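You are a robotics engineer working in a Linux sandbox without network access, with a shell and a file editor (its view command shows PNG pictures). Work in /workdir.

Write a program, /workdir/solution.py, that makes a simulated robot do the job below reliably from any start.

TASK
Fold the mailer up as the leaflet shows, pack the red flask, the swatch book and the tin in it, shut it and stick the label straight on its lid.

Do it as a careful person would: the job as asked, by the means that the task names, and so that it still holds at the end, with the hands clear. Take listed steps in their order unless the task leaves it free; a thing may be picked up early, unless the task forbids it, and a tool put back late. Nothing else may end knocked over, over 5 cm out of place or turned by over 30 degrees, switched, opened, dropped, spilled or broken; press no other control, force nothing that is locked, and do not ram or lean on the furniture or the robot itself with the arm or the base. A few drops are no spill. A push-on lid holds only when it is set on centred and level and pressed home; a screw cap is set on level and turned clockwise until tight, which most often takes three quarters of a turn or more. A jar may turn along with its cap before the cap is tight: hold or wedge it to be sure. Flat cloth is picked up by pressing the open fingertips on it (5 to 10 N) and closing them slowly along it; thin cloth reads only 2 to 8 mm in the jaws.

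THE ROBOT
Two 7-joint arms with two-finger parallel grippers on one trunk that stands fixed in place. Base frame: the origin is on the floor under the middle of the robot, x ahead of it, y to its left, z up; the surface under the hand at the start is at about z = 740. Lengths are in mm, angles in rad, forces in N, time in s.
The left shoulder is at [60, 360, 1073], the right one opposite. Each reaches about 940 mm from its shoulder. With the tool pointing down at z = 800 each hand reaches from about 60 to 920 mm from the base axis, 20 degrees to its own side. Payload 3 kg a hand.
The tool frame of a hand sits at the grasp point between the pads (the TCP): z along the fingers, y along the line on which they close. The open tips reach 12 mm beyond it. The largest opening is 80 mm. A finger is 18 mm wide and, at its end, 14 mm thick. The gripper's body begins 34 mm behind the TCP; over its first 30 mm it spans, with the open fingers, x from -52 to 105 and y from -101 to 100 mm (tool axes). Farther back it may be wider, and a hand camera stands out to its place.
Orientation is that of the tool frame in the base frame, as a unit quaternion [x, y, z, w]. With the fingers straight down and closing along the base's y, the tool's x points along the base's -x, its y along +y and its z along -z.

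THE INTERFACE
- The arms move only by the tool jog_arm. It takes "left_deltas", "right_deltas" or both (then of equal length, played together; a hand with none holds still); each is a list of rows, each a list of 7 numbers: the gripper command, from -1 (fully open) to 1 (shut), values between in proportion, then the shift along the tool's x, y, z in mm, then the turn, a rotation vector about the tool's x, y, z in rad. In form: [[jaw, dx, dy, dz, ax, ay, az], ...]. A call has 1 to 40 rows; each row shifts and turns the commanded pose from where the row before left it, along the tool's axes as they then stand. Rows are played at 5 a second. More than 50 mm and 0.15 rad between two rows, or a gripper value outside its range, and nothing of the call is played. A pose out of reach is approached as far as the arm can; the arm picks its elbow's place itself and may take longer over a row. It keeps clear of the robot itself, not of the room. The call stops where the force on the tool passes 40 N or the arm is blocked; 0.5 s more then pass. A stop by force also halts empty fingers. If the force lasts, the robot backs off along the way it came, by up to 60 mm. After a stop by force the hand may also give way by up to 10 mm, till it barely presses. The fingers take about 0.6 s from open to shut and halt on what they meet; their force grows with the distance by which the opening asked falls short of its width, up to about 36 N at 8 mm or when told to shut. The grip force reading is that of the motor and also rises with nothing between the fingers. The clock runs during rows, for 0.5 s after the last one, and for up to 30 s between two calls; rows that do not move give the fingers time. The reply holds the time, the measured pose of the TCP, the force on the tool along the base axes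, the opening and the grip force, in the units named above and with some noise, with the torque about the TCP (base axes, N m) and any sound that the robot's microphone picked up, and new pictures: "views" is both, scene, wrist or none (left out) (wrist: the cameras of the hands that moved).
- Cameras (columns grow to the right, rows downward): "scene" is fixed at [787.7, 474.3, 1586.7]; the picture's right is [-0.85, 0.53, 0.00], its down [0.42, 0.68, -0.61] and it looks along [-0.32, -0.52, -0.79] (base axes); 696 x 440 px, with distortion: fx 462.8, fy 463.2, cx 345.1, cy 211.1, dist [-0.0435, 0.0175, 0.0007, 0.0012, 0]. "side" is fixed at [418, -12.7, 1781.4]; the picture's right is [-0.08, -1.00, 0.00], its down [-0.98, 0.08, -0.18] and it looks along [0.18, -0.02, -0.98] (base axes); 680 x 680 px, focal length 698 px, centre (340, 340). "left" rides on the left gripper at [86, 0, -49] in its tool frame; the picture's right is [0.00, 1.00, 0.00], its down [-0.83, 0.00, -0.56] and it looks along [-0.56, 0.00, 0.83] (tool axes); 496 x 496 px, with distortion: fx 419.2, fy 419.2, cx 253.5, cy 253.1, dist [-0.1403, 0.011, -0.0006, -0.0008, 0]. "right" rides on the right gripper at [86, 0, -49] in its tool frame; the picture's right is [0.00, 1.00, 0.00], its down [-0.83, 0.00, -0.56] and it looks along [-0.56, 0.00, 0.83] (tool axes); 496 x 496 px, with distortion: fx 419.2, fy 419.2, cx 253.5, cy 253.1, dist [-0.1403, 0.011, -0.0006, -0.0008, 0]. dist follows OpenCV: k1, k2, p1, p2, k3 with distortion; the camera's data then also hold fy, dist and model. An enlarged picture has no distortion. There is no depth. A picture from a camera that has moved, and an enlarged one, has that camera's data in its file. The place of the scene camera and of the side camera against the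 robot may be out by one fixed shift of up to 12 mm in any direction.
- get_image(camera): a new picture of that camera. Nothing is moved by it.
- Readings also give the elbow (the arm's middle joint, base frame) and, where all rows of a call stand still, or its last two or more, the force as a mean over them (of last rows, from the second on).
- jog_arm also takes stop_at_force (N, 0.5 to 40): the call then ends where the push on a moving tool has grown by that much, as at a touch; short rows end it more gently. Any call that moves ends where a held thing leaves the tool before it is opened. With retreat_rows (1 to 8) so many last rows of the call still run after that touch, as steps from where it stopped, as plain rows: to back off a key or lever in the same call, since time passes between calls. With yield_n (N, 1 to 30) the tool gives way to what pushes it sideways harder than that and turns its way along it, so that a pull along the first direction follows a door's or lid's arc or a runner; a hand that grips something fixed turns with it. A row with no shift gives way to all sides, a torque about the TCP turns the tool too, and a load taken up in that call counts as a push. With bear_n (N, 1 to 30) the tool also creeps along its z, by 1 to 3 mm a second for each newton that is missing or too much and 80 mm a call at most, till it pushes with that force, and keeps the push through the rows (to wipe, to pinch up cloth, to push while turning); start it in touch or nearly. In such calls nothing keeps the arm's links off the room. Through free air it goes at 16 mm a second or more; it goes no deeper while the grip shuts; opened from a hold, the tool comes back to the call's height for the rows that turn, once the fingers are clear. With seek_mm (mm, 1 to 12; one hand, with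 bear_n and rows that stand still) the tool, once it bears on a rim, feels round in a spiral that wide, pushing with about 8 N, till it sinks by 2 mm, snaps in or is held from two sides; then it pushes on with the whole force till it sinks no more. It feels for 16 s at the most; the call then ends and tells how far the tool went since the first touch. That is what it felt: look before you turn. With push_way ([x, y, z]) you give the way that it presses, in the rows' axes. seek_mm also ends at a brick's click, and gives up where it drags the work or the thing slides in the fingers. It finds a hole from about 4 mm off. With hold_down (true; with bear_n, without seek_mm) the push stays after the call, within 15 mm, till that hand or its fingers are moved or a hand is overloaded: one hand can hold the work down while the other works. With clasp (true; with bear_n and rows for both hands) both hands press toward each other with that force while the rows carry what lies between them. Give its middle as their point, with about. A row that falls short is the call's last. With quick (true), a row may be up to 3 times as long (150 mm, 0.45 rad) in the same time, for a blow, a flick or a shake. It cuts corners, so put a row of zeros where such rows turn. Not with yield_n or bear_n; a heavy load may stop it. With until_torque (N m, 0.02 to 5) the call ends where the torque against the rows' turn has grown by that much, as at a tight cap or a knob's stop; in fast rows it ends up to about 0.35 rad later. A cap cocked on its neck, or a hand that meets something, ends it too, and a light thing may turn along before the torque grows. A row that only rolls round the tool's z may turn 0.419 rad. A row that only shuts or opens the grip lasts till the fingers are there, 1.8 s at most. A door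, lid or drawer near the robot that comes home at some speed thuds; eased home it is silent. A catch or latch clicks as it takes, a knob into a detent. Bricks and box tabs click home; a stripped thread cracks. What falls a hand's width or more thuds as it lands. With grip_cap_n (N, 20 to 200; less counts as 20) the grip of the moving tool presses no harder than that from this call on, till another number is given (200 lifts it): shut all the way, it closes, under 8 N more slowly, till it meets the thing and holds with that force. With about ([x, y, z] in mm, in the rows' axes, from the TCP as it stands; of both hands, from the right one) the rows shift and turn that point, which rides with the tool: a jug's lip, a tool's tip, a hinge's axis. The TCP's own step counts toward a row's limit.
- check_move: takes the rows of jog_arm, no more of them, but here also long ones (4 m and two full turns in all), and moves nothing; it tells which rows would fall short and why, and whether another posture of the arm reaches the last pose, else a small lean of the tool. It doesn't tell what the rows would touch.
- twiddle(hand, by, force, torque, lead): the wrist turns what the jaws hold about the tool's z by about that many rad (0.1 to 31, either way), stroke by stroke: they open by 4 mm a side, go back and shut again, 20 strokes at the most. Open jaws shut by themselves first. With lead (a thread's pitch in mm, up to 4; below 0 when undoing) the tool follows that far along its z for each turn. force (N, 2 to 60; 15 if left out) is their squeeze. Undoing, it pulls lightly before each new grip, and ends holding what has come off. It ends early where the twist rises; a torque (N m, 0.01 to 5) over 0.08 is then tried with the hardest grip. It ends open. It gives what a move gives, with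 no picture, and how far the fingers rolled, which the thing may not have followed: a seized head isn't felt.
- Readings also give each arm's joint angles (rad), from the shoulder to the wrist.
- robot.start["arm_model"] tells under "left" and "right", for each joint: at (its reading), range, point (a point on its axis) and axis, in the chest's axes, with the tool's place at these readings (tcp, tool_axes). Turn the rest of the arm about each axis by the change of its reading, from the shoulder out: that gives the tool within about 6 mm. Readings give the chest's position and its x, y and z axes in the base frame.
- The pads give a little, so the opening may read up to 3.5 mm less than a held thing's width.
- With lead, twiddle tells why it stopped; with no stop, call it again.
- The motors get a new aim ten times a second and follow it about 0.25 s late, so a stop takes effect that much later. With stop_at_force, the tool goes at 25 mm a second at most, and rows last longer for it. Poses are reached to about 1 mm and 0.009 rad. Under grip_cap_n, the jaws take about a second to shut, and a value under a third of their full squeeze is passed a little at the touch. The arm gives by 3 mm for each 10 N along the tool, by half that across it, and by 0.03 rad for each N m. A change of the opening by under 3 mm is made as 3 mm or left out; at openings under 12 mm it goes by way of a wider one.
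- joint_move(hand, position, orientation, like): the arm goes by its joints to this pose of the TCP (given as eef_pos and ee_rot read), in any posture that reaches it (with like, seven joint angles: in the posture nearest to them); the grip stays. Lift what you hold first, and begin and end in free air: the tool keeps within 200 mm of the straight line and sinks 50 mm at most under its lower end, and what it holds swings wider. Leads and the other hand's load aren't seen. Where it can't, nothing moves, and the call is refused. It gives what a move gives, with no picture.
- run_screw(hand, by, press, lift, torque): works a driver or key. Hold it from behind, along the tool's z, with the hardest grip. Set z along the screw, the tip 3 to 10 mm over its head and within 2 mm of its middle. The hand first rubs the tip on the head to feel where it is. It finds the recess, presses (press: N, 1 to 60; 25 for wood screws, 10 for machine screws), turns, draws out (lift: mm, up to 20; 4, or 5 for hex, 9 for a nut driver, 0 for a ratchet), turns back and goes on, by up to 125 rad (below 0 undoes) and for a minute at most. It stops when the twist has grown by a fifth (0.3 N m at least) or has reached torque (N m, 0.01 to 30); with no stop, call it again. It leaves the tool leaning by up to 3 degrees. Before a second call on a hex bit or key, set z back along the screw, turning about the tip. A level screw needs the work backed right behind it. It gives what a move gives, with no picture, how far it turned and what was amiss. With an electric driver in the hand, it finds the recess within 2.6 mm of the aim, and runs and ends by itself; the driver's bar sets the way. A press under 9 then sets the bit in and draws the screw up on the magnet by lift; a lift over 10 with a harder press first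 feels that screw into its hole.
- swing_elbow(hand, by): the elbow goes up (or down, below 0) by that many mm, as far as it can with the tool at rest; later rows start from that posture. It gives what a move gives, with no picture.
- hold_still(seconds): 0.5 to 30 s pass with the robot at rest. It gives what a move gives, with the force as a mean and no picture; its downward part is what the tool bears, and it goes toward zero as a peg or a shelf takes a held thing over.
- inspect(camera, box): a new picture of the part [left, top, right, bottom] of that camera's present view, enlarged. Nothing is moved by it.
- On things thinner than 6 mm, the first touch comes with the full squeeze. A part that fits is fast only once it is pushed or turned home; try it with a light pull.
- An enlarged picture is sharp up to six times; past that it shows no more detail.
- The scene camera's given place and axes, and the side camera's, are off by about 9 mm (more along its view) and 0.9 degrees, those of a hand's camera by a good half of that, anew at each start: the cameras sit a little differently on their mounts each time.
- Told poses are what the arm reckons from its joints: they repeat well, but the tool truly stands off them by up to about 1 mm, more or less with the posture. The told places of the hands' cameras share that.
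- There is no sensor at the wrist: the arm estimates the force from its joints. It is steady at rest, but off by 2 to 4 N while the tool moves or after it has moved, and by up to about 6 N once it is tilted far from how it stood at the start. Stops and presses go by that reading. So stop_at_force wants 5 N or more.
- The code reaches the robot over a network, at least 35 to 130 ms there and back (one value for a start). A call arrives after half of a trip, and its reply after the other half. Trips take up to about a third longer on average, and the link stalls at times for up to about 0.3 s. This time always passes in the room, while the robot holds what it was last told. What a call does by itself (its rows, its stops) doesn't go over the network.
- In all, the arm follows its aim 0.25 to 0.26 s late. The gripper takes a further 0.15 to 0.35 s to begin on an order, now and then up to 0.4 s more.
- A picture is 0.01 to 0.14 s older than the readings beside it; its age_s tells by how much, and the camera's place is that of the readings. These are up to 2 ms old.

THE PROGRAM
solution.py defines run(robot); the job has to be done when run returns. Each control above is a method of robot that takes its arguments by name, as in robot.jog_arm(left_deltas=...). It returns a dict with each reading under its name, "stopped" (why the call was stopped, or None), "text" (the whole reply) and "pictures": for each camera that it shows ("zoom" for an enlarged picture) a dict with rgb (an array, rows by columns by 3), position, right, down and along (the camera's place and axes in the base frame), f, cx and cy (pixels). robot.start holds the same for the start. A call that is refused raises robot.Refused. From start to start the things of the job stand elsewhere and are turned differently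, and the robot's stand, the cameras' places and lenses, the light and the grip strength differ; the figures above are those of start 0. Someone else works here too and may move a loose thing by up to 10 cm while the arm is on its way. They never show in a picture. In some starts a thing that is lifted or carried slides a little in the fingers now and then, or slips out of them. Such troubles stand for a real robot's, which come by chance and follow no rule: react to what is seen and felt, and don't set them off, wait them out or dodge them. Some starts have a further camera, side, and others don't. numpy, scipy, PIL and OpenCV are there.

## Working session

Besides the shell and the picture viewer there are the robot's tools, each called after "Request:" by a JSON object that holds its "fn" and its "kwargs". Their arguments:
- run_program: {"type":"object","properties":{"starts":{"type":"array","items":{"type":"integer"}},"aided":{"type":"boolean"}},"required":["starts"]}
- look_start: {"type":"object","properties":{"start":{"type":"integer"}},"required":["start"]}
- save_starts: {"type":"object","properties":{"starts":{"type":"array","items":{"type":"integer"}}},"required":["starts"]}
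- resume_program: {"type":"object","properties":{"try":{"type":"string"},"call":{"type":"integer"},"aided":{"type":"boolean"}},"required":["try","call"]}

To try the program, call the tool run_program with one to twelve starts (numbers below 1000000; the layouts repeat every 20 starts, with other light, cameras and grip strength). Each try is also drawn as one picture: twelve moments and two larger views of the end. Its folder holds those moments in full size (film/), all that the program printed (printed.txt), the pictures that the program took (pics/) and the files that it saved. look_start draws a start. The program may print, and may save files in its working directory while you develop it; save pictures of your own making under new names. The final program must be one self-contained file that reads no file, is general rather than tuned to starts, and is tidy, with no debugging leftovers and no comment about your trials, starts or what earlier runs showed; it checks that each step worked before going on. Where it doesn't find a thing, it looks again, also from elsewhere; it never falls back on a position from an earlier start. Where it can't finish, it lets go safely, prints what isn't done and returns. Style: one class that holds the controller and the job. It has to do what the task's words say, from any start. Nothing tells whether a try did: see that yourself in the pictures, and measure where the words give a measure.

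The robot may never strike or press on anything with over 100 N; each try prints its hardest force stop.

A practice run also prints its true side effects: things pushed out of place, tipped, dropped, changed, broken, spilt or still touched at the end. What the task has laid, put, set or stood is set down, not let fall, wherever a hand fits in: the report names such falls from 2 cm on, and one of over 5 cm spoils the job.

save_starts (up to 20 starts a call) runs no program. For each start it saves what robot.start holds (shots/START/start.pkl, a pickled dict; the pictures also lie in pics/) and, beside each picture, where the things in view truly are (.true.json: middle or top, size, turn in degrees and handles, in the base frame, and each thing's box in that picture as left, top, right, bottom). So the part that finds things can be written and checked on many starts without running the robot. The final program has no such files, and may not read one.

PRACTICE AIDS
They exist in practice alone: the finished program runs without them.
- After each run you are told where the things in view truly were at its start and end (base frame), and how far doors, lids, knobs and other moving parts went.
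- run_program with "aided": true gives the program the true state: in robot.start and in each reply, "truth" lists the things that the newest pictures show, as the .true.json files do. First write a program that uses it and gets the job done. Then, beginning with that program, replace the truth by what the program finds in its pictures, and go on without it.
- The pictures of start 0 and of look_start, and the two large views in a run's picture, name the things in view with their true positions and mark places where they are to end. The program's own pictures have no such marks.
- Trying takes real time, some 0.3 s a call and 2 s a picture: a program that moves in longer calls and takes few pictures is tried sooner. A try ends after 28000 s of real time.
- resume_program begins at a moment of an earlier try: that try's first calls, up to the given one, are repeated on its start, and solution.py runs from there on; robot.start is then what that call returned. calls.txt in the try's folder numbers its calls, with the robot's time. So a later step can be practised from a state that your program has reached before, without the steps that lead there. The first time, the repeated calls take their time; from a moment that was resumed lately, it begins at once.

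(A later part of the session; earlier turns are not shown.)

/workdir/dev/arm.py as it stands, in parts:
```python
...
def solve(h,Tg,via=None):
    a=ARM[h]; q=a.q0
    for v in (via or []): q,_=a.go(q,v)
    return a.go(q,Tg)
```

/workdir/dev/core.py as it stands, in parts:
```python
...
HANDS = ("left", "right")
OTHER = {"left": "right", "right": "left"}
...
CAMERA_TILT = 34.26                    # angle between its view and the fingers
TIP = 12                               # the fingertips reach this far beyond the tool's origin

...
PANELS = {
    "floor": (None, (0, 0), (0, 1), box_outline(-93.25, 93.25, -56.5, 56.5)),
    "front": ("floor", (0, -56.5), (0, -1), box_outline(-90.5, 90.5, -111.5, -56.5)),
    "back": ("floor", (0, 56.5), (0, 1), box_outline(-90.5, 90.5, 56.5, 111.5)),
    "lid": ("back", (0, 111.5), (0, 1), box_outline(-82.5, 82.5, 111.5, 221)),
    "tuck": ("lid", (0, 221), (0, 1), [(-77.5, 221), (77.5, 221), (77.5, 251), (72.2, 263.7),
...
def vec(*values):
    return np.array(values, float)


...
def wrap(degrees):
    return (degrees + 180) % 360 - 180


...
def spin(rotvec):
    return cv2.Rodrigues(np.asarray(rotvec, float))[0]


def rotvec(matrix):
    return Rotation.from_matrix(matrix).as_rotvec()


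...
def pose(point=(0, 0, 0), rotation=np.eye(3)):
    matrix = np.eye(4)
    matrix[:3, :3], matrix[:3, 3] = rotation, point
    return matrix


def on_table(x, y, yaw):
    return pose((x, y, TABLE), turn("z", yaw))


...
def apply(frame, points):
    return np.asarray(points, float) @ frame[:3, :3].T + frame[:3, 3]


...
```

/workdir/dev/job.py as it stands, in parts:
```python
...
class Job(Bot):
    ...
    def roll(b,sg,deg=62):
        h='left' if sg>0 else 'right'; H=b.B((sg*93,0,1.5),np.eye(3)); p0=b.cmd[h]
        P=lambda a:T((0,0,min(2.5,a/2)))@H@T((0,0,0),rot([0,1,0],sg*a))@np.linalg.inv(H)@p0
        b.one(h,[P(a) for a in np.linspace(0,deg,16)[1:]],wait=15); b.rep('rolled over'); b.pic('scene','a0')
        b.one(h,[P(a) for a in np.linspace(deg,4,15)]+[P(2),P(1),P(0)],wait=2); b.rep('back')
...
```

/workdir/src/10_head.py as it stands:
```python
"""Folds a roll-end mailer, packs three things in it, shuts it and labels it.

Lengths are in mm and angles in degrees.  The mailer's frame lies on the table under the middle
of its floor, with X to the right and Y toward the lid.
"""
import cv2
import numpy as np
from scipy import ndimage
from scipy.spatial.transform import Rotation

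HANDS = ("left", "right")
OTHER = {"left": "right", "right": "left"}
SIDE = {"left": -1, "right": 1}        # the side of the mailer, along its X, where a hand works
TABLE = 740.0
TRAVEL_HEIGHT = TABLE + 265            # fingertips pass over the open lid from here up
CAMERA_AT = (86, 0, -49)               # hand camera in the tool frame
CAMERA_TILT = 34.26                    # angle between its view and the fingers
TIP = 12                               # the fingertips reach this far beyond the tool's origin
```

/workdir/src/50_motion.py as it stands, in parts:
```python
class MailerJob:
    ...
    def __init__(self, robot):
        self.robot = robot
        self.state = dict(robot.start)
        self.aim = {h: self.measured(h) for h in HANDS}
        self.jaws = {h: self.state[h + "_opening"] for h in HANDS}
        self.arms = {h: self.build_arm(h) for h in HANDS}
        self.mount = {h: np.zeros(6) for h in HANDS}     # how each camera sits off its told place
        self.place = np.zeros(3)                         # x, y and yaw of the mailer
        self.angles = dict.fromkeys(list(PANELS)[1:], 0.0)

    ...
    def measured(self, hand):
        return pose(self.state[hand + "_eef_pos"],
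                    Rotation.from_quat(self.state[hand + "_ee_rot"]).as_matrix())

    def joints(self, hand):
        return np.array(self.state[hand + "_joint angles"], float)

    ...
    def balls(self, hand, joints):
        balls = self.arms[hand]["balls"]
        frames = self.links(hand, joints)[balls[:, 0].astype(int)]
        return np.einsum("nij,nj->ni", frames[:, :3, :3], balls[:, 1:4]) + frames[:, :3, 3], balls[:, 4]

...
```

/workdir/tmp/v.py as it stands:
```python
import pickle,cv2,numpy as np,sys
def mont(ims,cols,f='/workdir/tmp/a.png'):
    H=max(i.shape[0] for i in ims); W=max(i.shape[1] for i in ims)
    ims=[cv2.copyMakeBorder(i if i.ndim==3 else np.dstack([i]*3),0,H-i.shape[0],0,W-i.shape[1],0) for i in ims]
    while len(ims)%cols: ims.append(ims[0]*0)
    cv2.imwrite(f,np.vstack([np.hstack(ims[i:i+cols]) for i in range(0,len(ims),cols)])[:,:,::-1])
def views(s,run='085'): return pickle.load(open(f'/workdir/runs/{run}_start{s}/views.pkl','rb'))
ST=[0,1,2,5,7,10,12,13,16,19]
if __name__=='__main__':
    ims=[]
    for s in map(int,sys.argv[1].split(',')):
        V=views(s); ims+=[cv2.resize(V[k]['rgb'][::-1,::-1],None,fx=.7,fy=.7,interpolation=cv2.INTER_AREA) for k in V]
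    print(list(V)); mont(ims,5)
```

View /workdir/tmp/a.png

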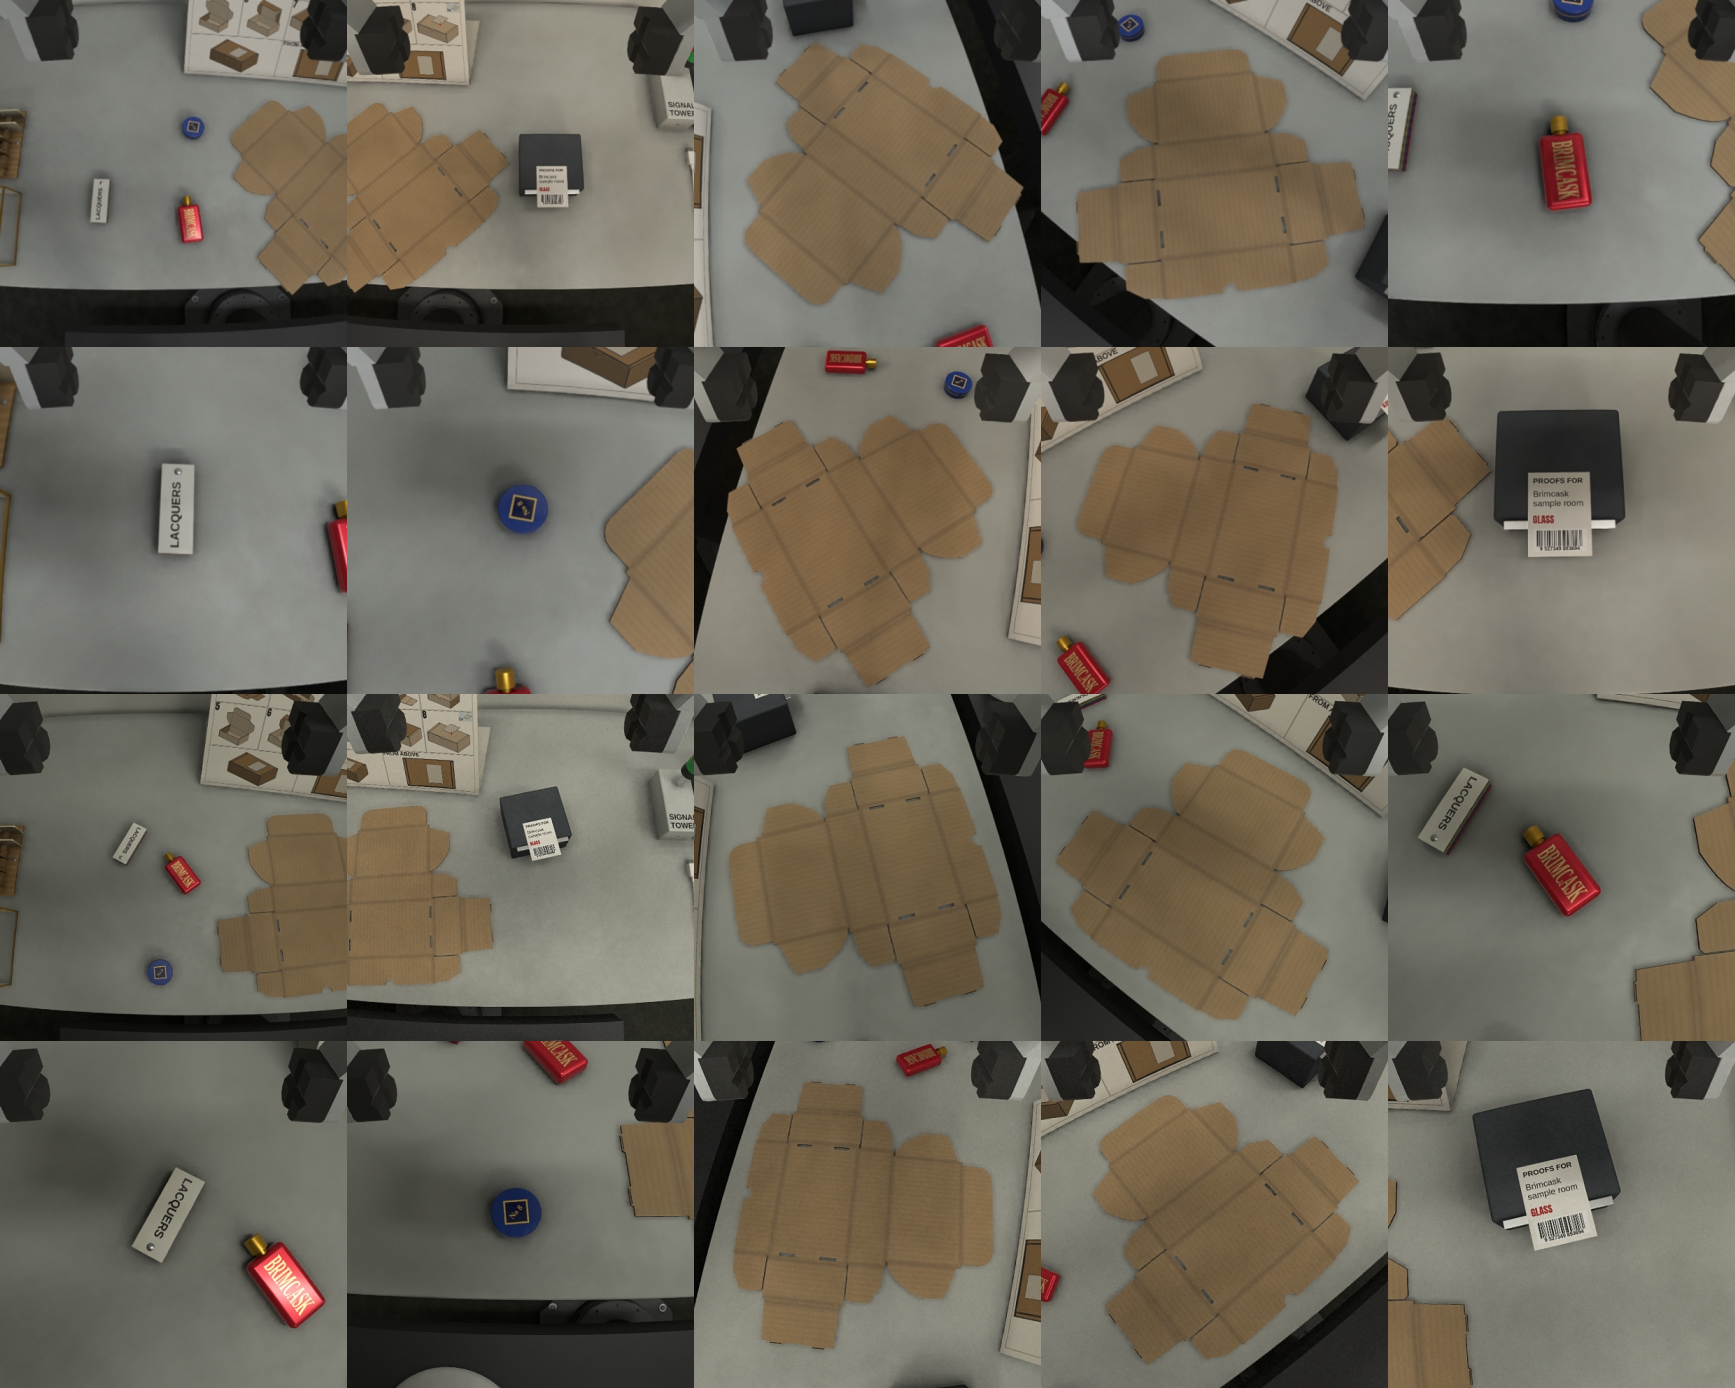

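```bash
cd /workdir; cat > src/30_model.py <<'E'

def panel_frames(angles):
    """Where each panel is moved to, in the mailer's frame, by the creases' angles."""
    frames = {"floor": np.eye(4)}
    for name in CREASES:
        parent, (x, y), (dx, dy), _ = PANELS[name]
        rotation, hinge = spin(np.radians(angles[name]) * vec(dy, -dx, 0)), vec(x, y, CARD / 2)
        frames[name] = frames[parent] @ pose(hinge - rotation @ hinge, rotation)
    return np.array(list(frames.values()))


def sample_panels():
    """The panels' corners and points along their edges: rows of panel, point and edge direction."""
    corners, edges = [], []
    for index, (_, _, _, outline) in enumerate(PANELS.values()):
        ring = np.array(outline, float)
        for a, b in zip(ring, np.roll(ring, -1, axis=0)):
            length = np.linalg.norm(b - a)
            count = int(length / 5) + 1
            for z in (0, CARD):
                corners.append((index, *a, z))
                edges += [(index, *(a + (b - a) * (k + 0.5) / count), z, *(b - a) / length, 0)
                          for k in range(count)]
    return np.array(corners), np.array(edges)


CREASES = list(PANELS)[1:]
CORNERS, EDGES = sample_panels()


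def placed(samples, place, angles, along=0):
    """Samples of the panels in the base frame, moved by along in their edges' direction."""
    frames = (on_table(*place) @ panel_frames(angles))[samples[:, 0].astype(int)]
    points = samples[:, 1:4] + along * samples[:, -3:]
    return np.einsum("nij,nj->ni", frames[:, :3, :3], points) + frames[:, :3, 3]


def project(camera, points):
    """Pixels of points for a camera given as (pose, focal length)."""
    frame, focal = camera
    local = (np.asarray(points, float) - frame[:3, 3]) @ frame[:3, :3]
    return CANVAS / 2 + focal * local[..., :2] / np.maximum(local[..., 2:], 15)


def fill_hull(mask, pixels, scale=1):
    corners = np.round(16 * ((pixels + 0.5) * scale - 0.5)).astype(np.int32)
    cv2.fillConvexPoly(mask, cv2.convexHull(corners), 1, cv2.LINE_8, 4)


def silhouette(camera, place, angles, scale):
    pixels = project(camera, placed(CORNERS, place, angles))
    mask = np.zeros((int(CANVAS * scale),) * 2, np.uint8)
    for part in np.split(pixels, np.flatnonzero(np.diff(CORNERS[:, 0])) + 1):
        fill_hull(mask, part, scale)
    return mask


def pick_pixels(image, pixels, outside=0, how=cv2.INTER_LINEAR):
    pixels = np.asarray(pixels, np.float32)
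    return cv2.remap(image, pixels[..., 0], pixels[..., 1], how, borderValue=outside)


def seen_from_above(image, camera, frame, half_x, half_y, step, outside=0):
    """The picture laid on the plane of frame: rows along its x, columns along its y."""
    x, y = np.meshgrid(np.arange(-half_x, half_x + step / 2, step),
                       np.arange(-half_y, half_y + step / 2, step), indexing="ij")
    return pick_pixels(image, project(camera, apply(frame, np.dstack([x, y, 0 * x]))), outside)

E
python3 - <<'E'
import re
s=open('/workdir/src/10_head.py').read()
s=s.replace("TIP = 12 ","CANVAS = 560                           # pixels across a picture once it is freed of distortion\nCARD = 3.0                             # thickness of the mailer's card\nTIP = 12 ")
open('/workdir/src/10_head.py','w').write(s)
s=open('/workdir/src/50_motion.py').read()
s=s.replace("dict.fromkeys(list(PANELS)[1:], 0.0)","dict.fromkeys(CREASES, 0.0)\n        self.tint = {}                                   # the table's colour in each camera")
open('/workdir/src/50_motion.py','w').write(s)
E
cat > src/60_see.py <<'E'

    # ------------------------------------------------------------------ seeing the mailer

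    def snap(self, hand):
        """A picture from a hand, undistorted and balanced so that the table is grey."""
        shot = self.call("get_image", camera=hand)["pictures"][hand]
        focal = shot["f"]
        lens = np.array([[focal, 0, shot["cx"]], [0, shot.get("fy", focal), shot["cy"]], [0, 0, 1]])
        plain = np.array([[focal, 0, CANVAS / 2], [0, focal, CANVAS / 2], [0, 0, 1]])
        maps = cv2.initUndistortRectifyMap(lens, np.array(shot.get("dist", np.zeros(5)), float), None,
                                           plain, (CANVAS, CANVAS), cv2.CV_32FC1)
        raw = shot["rgb"].astype(np.float32)
        if hand not in self.tint:
            light = raw[raw[..., 1] >= np.median(raw[..., 1])] + 1
            self.tint[hand] = np.median(light / light[:, 1:2], axis=0)
        raw /= self.tint[hand] * np.percentile(raw[..., 1], 80)
        rgb = cv2.remap(raw, *maps, cv2.INTER_LINEAR, borderMode=cv2.BORDER_REPLICATE)
        red, green, blue = cv2.split(rgb)
        axes = np.column_stack([shot[k] for k in ("right", "down", "along")])
        view = {"hand": hand, "rgb": rgb, "focal": focal, "told": pose(shot["position"], spin(rotvec(axes))),
                "card": (red - blue) / (red + blue + 0.1) / CARD_HUE}
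        hidden = 1 - cv2.remap(np.ones(raw.shape[:2], np.uint8), *maps, cv2.INTER_NEAREST)
        self.hide_robot(view, hidden)
        view["hidden"] = cv2.dilate(hidden, np.ones((7, 7), np.uint8))
        view["card"][cv2.blur(red - 1.9 * green, (3, 3)) > 0.05] = 0
        return view

    def camera(self, view, mount=None):
        mount = self.mount[view["hand"]] if mount is None else mount
        return view["told"] @ pose(mount[:3], spin(np.radians(mount[3:]))), view["focal"]

    def hide_robot(self, view, mask):
        """Marks the parts of a picture that show the fingers or the other arm."""
        camera, other = self.camera(view), OTHER[view["hand"]]
        for hand in HANDS:
            gap = self.state[hand + "_opening"] / 2
            for sign in (-1, 1):
                finger = [(x, sign * (gap + y), z) for x in (-12, 12)
                          for y, z in ((-2, 14), (17, 14), (-2, -40), (30, -40))]
                corners = apply(self.measured(hand), finger)
                if np.all((corners - camera[0][:3, 3]) @ camera[0][:3, 2] > 15):
                    fill_hull(mask, project(camera, corners))
        middles, radii = self.balls(other, self.joints(other))
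        depths = (middles - camera[0][:3, 3]) @ camera[0][:3, 2]
        for pixel, depth, radius in zip(project(camera, middles), depths, radii):
            if depth > radius:
                cv2.circle(mask, tuple(int(v) for v in pixel), int(1.15 * camera[1] * radius / depth), 1, -1)

    def overlap(self, views, place, angles):
        """How well the mailer, so placed and folded, covers what is card and nothing else."""
        total = 0.0
        for view in views:
            if "votes" not in view:
                votes = (np.clip(view["card"], 0.25, 0.75) - 0.5) * 4 * (1 - view["hidden"])
                view["votes"] = cv2.resize(votes, None, fx=0.5, fy=0.5, interpolation=cv2.INTER_AREA)
            total += float((view["votes"] * silhouette(self.camera(view), place, angles, 0.5)).sum())
        return total

    def match_edges(self, view, camera, place, angles, reach):
        """Points on the mailer's outline, their normals, and how far out along them the card ends."""
        pixels = project(camera, placed(EDGES, place, angles))
        way = project(camera, placed(EDGES, place, angles, 1)) - pixels
        normals = way[:, ::-1] * (1, -1) / (np.linalg.norm(way, axis=1, keepdims=True) + 1e-9)
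        probes = pixels[:, None] + normals[:, None] * vec(-3.5, -2, -0.7, 0.7, 2, 3.5)[:, None]
        inside = pick_pixels(silhouette(camera, place, angles, 3), 3 * probes + 1, how=cv2.INTER_NEAREST)
        flip = (inside == (0, 0, 0, 1, 1, 1)).all(axis=1)
        normals[flip] *= -1
        usable = flip | (inside == (1, 1, 1, 0, 0, 0)).all(axis=1)
        usable &= (np.linalg.norm(way, axis=1) > 0.3) & (pick_pixels(view["hidden"], probes, 1).max(axis=1) == 0)
        index = np.flatnonzero(usable)
        if not len(index):
            return index, normals[index], pixels[index], np.zeros(0)
        steps = np.arange(-reach - 2, reach + 2.1, 0.5)
        lines = pixels[index, None] + normals[index, None] * steps[:, None]
        card = pick_pixels(view["card"], lines) - 0.5
        ends = (card[:, 4:-5] > 0) & (card[:, 5:-4] <= 0) & (card[:, :-9] > 0.15) & (card[:, 9:] < -0.1)
        ends &= pick_pixels(view["hidden"], lines, 1)[:, 9:] == 0
        found = steps[4:-5] + 0.5 * card[:, 4:-5] / np.maximum(card[:, 4:-5] - card[:, 5:-4], 1e-6)
        found = np.where(ends, found, 999)
        return index, normals[index], pixels[index], found[np.arange(len(index)), np.abs(found).argmin(axis=1)]

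    def fit(self, views, slack, reaches=(12, 8, 5, 3, 3), calibrate=False):
        """Fits the mailer's outline to the pictures; returns the share of it that was found.

        slack tells how far each crease may be off.  To calibrate fits the cameras' mounts too.
        """
        def unpack(x):
            return x[:3], dict(zip(CREASES, x[3:-12])), dict(zip(HANDS, x[-12:].reshape(2, 6)))

        def residuals(x):
            place, angles, mounts = unpack(x)
            return np.concatenate([
                ((project(self.camera(v, mounts[v["hand"]]), placed(EDGES[index], place, angles))
                  - pixels) * normals).sum(axis=1) - found
                for v, (index, normals, pixels, found) in zip(views, matches)])

        prior = np.r_[self.place, list(self.angles.values()), self.mount["left"], self.mount["right"]]
        spread = np.r_[20, 20, 8, [slack.get(c, 0) for c in CREASES], calibrate * np.tile([4, 4, 4, .4, .4, .4], 2)]
        free, x = np.flatnonzero(spread), prior.copy()
        for reach in reaches:
            place, angles, mounts = unpack(x)
            matches = [self.match_edges(v, self.camera(v, mounts[v["hand"]]), place, angles, reach) for v in views]
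            error = residuals(x)
            slopes = np.column_stack([(residuals(x + 0.05 * np.eye(len(x))[k]) - error) / 0.05 for k in free])
            step = np.zeros(len(free))
            for _ in range(5):
                weights = (np.abs(error) < 99) / (1 + ((error + slopes @ step) / (0.25 * reach)) ** 2) / 3
                step = -np.linalg.solve((slopes.T * weights) @ slopes + np.diag(spread[free] ** -2.0),
                                        (slopes.T * weights) @ error + (x - prior)[free] / spread[free] ** 2)
            x[free] += step
        self.place, self.angles, self.mount = unpack(x)
        self.last_fit = matches, error + slopes @ step
        return np.sum(np.abs(error + slopes @ step) < 1.5) / max(len(error), 60)

    def find_blank(self, views):
        """Searches the whole table for the flat blank; returns how much of it was seen."""
        step, middle, half = 6, on_table(500, 0, 0), (600, 780)
        votes = sum(seen_from_above((np.clip(v["card"], 0.25, 0.75) - 0.5) * 4 * (1 - v["hidden"]),
                                    self.camera(v), middle, *half, step) for v in views).clip(-1, 1)
        best = (-1, None)
        for yaw in range(0, 360, 6):
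            shape = np.zeros((101, 101), np.uint8)
            corners = placed(CORNERS, (0, 0, yaw), dict.fromkeys(CREASES, 0))[:, 1::-1] / step + 50
            for panel in range(len(PANELS)):
                fill_hull(shape, corners[CORNERS[:, 0] == panel])
            pattern = 1.5 * shape - 0.5 * cv2.dilate(shape, np.ones((7, 7), np.uint8))
            scores = cv2.matchTemplate(votes.astype(np.float32), pattern.astype(np.float32), cv2.TM_CCORR)
            _, score, _, (column, row) = cv2.minMaxLoc(scores / np.abs(pattern).sum())
            if score > best[0]:
                best = (score, vec(500 - half[0] + (row + 50) * step, (column + 50) * step - half[1], wrap(yaw)))
        self.place = best[1]
        return best[0]
E
sed -i 's/^TIP = 12 /CARD_HUE = 0.26                        # its excess of red over blue, as a share of both\nTIP = 12 /' src/10_head.py; dev/mk
cat > tmp/off.py <<'E'
import sys; sys.path.insert(0,'/workdir/dev'); sys.path.insert(0,'/workdir/tmp')
from core import *
from v import *
import time
np.set_printoptions(precision=2,suppress=True,linewidth=200)
class Off(MailerJob):
    def __init__(s,st,run='085'):
        class R: start=pickle.load(open(f'/workdir/shots/{st%20}/start.pkl','rb'))
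        super().__init__(R); s.V=views(st,run); s.known={t['name']:t for v in s.V.values() for t in v['truth']}
    def view(s,k):
        v=s.V[k]; s.cur=v
        for h in HANDS:
            s.state[h+'_eef_pos']=v['tools'][h][:3,3]; s.state[h+'_ee_rot']=Rotation.from_matrix(v['tools'][h][:3,:3]).as_quat(); s.state[h+'_joint angles']=v['joints'][h]; s.state[h+'_opening']=v['jaws'][h]
        return s.snap(v['hand'])
    def call(s,c,**k): return {'pictures':{s.cur['hand']:s.cur}}
    def true_place(s):
        "least squares over all panel centres in the truth"
        m=s.known['mailer']; return vec(*m['centre'][:2],m['yaw'])
def draw(j,v,k=1):
    im=np.clip(v['rgb']*170,0,255).astype('uint8'); im[v['hidden']>0]//=2; im=cv2.resize(im,None,fx=k,fy=k,interpolation=cv2.INTER_CUBIC)
    idx,n,p,f=j.match_edges(v,j.camera(v),j.place,j.angles,3)
    for q,e in zip(p,f): cv2.circle(im,tuple(((q+.5)*k-.5).round().astype(int).tolist()),1,(0,255,0) if abs(e)<.7 else (255,255,0) if abs(e)<1.5 else (255,0,0),-1)
    return im
if __name__=='__main__':
  R=[]
  for st in ST:
    j=Off(st); t=time.time(); S=[j.view('sl'),j.view('sr')]; sc=j.find_blank(S); p0=j.place; t1=time.time()-t
    C=[j.view(k) for k in('al','bl','ar','br')]
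    q=j.fit(S+C,{},(16,12,8,5,3,3),True); M,e=j.last_fit
    lv=[np.median(v['card'][cv2.erode(silhouette(j.camera(v),j.place,j.angles,1),np.ones((9,9)))>0]) for v in C]
    print(st,round(sc,2),p0-j.true_place(),j.place-j.true_place(),round(q,2),'mean',e[abs(e)<1.5].mean().round(2),'sd',e[abs(e)<1.5].std().round(2),j.mount['left'],j.mount['right'],np.array(lv),round(t1,1),round(time.time()-t,1))
    i=0
    for v,m in zip(S+C,M):
        if any(v is c for c in C): R+=list(zip(m[0],e[i:i+len(m[0])]))
        i+=len(m[0])
  pickle.dump(R,open('/workdir/tmp/R.pkl','wb')); mont([draw(j,v) for v in S+C],3)
E
python3 tmp/off.py
```

```text
0 0.87 [ 4. -3.  3.] [ 0.66 -0.84  0.22] 0.89 mean 0.22 sd 0.62 [-3.28  3.89  3.29  0.01  0.54  0.55] [ 0.92 -4.49 -1.99  0.22 -0.05  0.15] [0.8  0.8  0.79 0.79] 0.2 0.8
1 0.89 [ 9. -9.  1.] [ 0.62 -0.22  0.22] 0.82 mean 0.24 sd 0.6 [ 7.09 -5.63  0.15 -0.12 -0.15  0.71] [ 2.04 -1.44 -3.47  0.06 -0.11 -0.21] [0.8  0.8  0.82 0.83] 0.2 0.7
2 0.83 [-5.  3. -2.] [-0.08  0.39  0.39] 0.86 mean 0.19 sd 0.55 [ 7.24  0.19  3.04 -0.06  0.34 -0.02] [-0.66  2.07 -3.18 -0.55  0.08 -0.18] [0.8  0.81 0.8  0.79] 0.2 0.6
5 0.85 [ 1. -5.  2.] [-0.47 -0.56  0.1 ] 0.9 mean 0.2 sd 0.51 [-3.29  3.67  3.86 -0.08  0.54 -0.33] [ 0.84 -5.74 -2.68  0.42 -0.38  0.1 ] [0.81 0.8  0.8  0.8 ] 0.1 0.5
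7 0.92 [-6. -8.  0.] [-0.81 -0.    0.3 ] 0.72 mean 0.02 sd 0.64 [ 0.13  0.63  4.58 -0.54  0.43 -0.44] [ 1.51 -0.16 -1.85 -0.02  0.49  0.53] [0.81 0.8  0.8  0.81] 0.1 0.5
10 0.82 [ 1.  2. -1.] [ 0.98  0.79 -0.08] 0.84 mean 0.21 sd 0.56 [ 0.84 -1.69 -7.97  0.19 -0.1  -0.23] [-6.17 -0.55  1.68 -0.37  0.11 -0.06] [0.79 0.78 0.8  0.8 ] 0.1 0.5
12 0.9 [-7.  4. -1.] [-0.28  1.1  -0.57] 0.81 mean 0.25 sd 0.64 [-2.3  -0.53 -3.14 -0.48 -0.29  0.09] [ 4.39  3.15  2.94 -0.99 -0.64  0.1 ] [0.79 0.79 0.77 0.77] 0.1 0.6
13 0.81 [ 2.  2. -2.] [1.23 0.57 0.4 ] 0.75 mean 0.26 sd 0.61 [-5.25 -4.86 -1.17 -0.46  0.47 -0.55] [-0.48  3.57 -4.59 -0.    0.23 -0.05] [0.79 0.79 0.82 0.83] 0.2 0.5
16 0.89 [-2.  5. -3.] [ 0.39  0.46 -0.31] 0.84 mean 0.21 sd 0.55 [-2.74 -0.47  8.97 -0.09 -0.11  0.27] [-2.99 -0.18 -7.09 -0.52  0.22  0.21] [0.81 0.82 0.8  0.8 ] 0.2 0.7
19 0.82 [-2.  1.  3.] [0.34 0.37 0.42] 0.89 mean 0.23 sd 0.59 [-0.62  3.08  0.53  0.38  0.5  -0.32] [-5.55 -2.67 -1.35 -0.18  0.06  0.25] [0.81 0.82 0.79 0.79] 0.3 1.0
```

View /workdir/tmp/a.png

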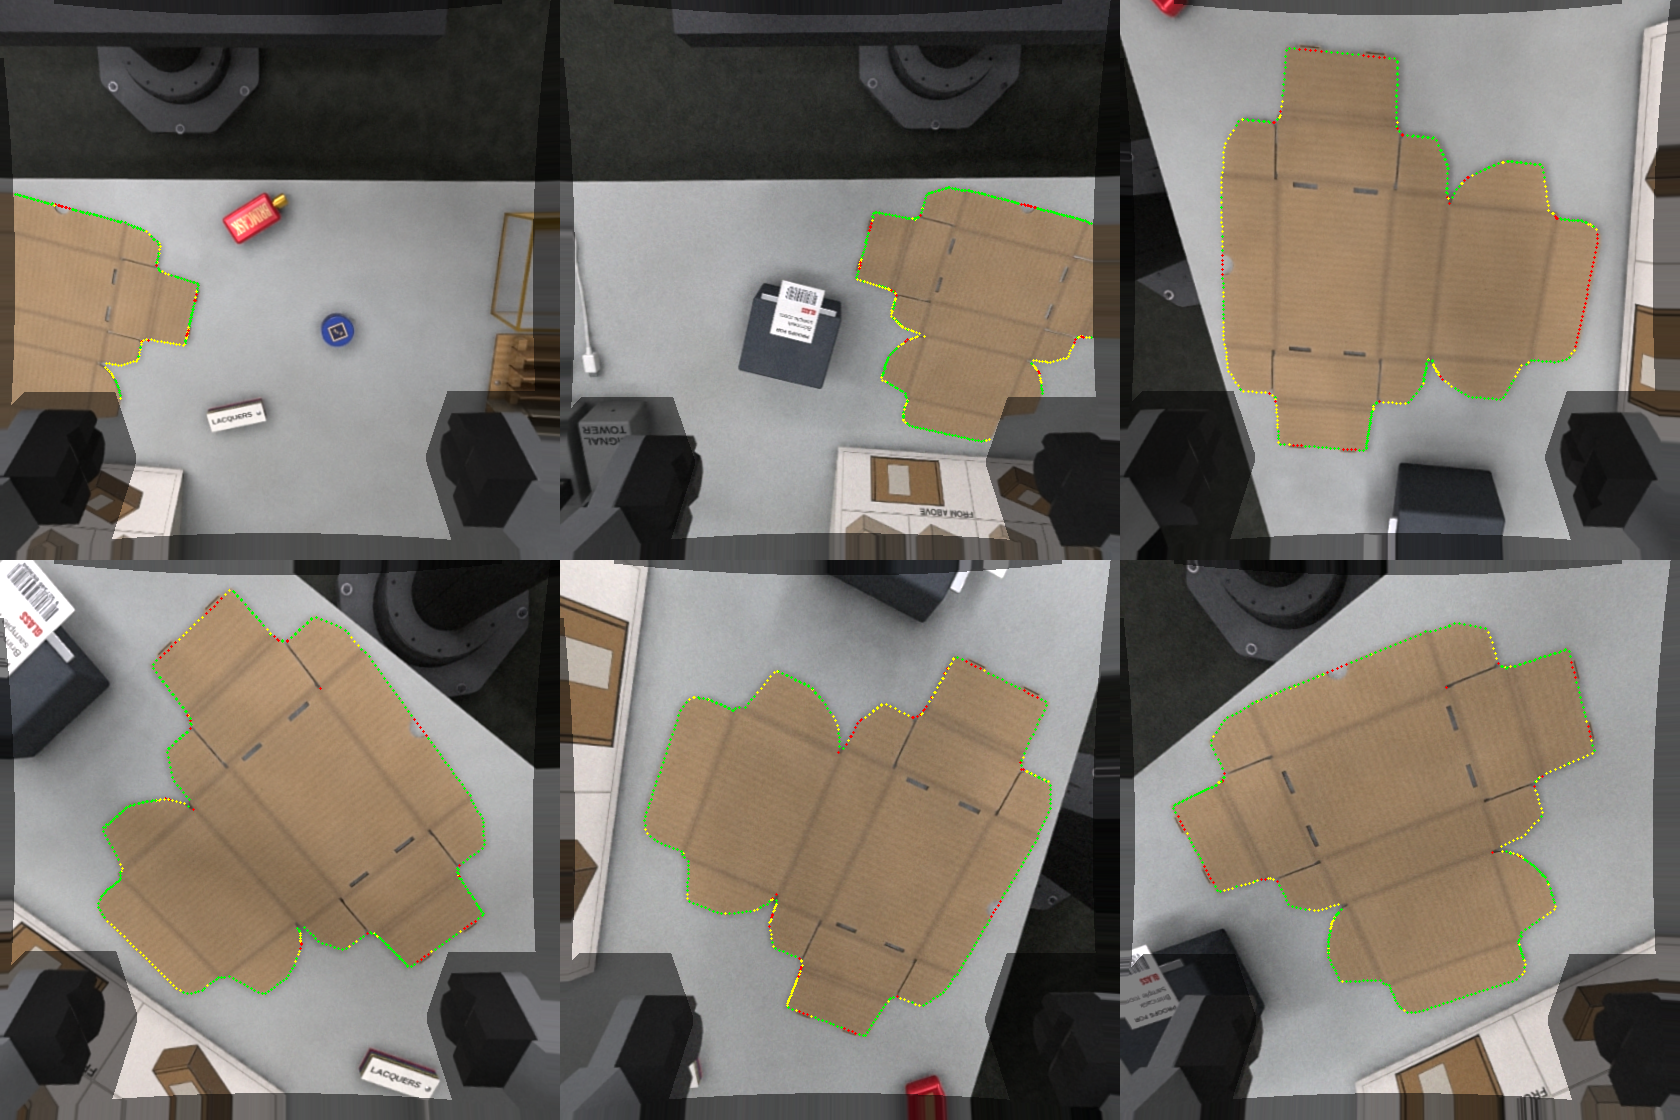

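```bash
cd /workdir; ls; ls src dev tmp | head -150; wc -l src/* dev/*.py; cat dev/mk; cat solution.py
```

```text
dev
log.txt
pics
runs
shots
solution.py
src
start0
tmp
dev:
L
__pycache__
arm.py
core.py
dbg.py
job.py
lib.py
mk
model.py
mont.py
summ.py
top.py
x_back.py

src:
10_head.py
15_const.py
20_geom.py
30_model.py
50_motion.py
60_see.py

tmp:
R.pkl
a.png
b.png
f.py
g.py
log.txt
off.py
r.py
sc0.png
sc1.png
sc2.png
sc3.png
sd0.png
sd1.png
t.py
v.py
   22 src/10_head.py
   29 src/15_const.py
   74 src/20_geom.py
   68 src/30_model.py
  178 src/50_motion.py
  132 src/60_see.py
   62 dev/arm.py
  503 dev/core.py
   25 dev/dbg.py
  228 dev/job.py
  127 dev/lib.py
   62 dev/model.py
   15 dev/mont.py
   10 dev/summ.py
   18 dev/top.py
   53 dev/x_back.py
 1606 total
#!/bin/bash
cat /workdir/src/*.py > /workdir/dev/core.py
import sys; sys.path.insert(0,'/workdir/dev')
from dbg import *
def run(robot):
    b=Dbg(robot); P={}
    def keep(h,n):
        p=b.call('get_image',camera=h)['pictures'][h]; P[n+h[0]]=dict(p,hand=h,tools={g:b.measured(g) for g in HANDS},joints={g:b.joints(g) for g in HANDS},jaws=dict(b.jaws),truth=b.truth)
    try:
        b.move_both({h:b.route(h,b.aim[h],viewpoint((490,-280*SIDE[h],740),180,15,620)) for h in HANDS},wait=1)
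        for h in HANDS: keep(h,'s')
        m=b.known['mailer']; b.place=vec(*m['centre'][:2],m['yaw']); F=on_table(*b.place); c=apply(F,(0,70,0))
        b.park(*HANDS)
        for h in HANDS:
            for n,y in zip('ab',(100,-35)):
                b.travel(h,viewpoint(c,180+SIDE[h]*y,15,440)); b.move(h,wait=0); keep(h,n)
            if h=='left':
                for n in('red flask','swatch book','tin'): b.travel(h,viewpoint(b.known[n]['centre'],180,12,290)); keep(h,n[-4:].strip())
            else:
                b.travel(h,viewpoint(b.known['label']['centre'],180,10,260)); keep(h,'label')
            b.park(h)
        if os.getcwd().endswith('start5'):
            for y in(0,-150):
              for x in (220,190,170,150,130):
                for yaw in (270,180):
                    r,_=b.rows({'right':b.route('right',b.aim['right'],pose((x,y,753),upright(yaw)))},2000,1.5)
                    log(x,y,yaw,b.robot.check_move(right_deltas=r['right'])['text'][:150])
    except RuntimeError as e: log('FAIL',e); b.rep('fail')
    pickle.dump(P,open('views.pkl','wb'))
```

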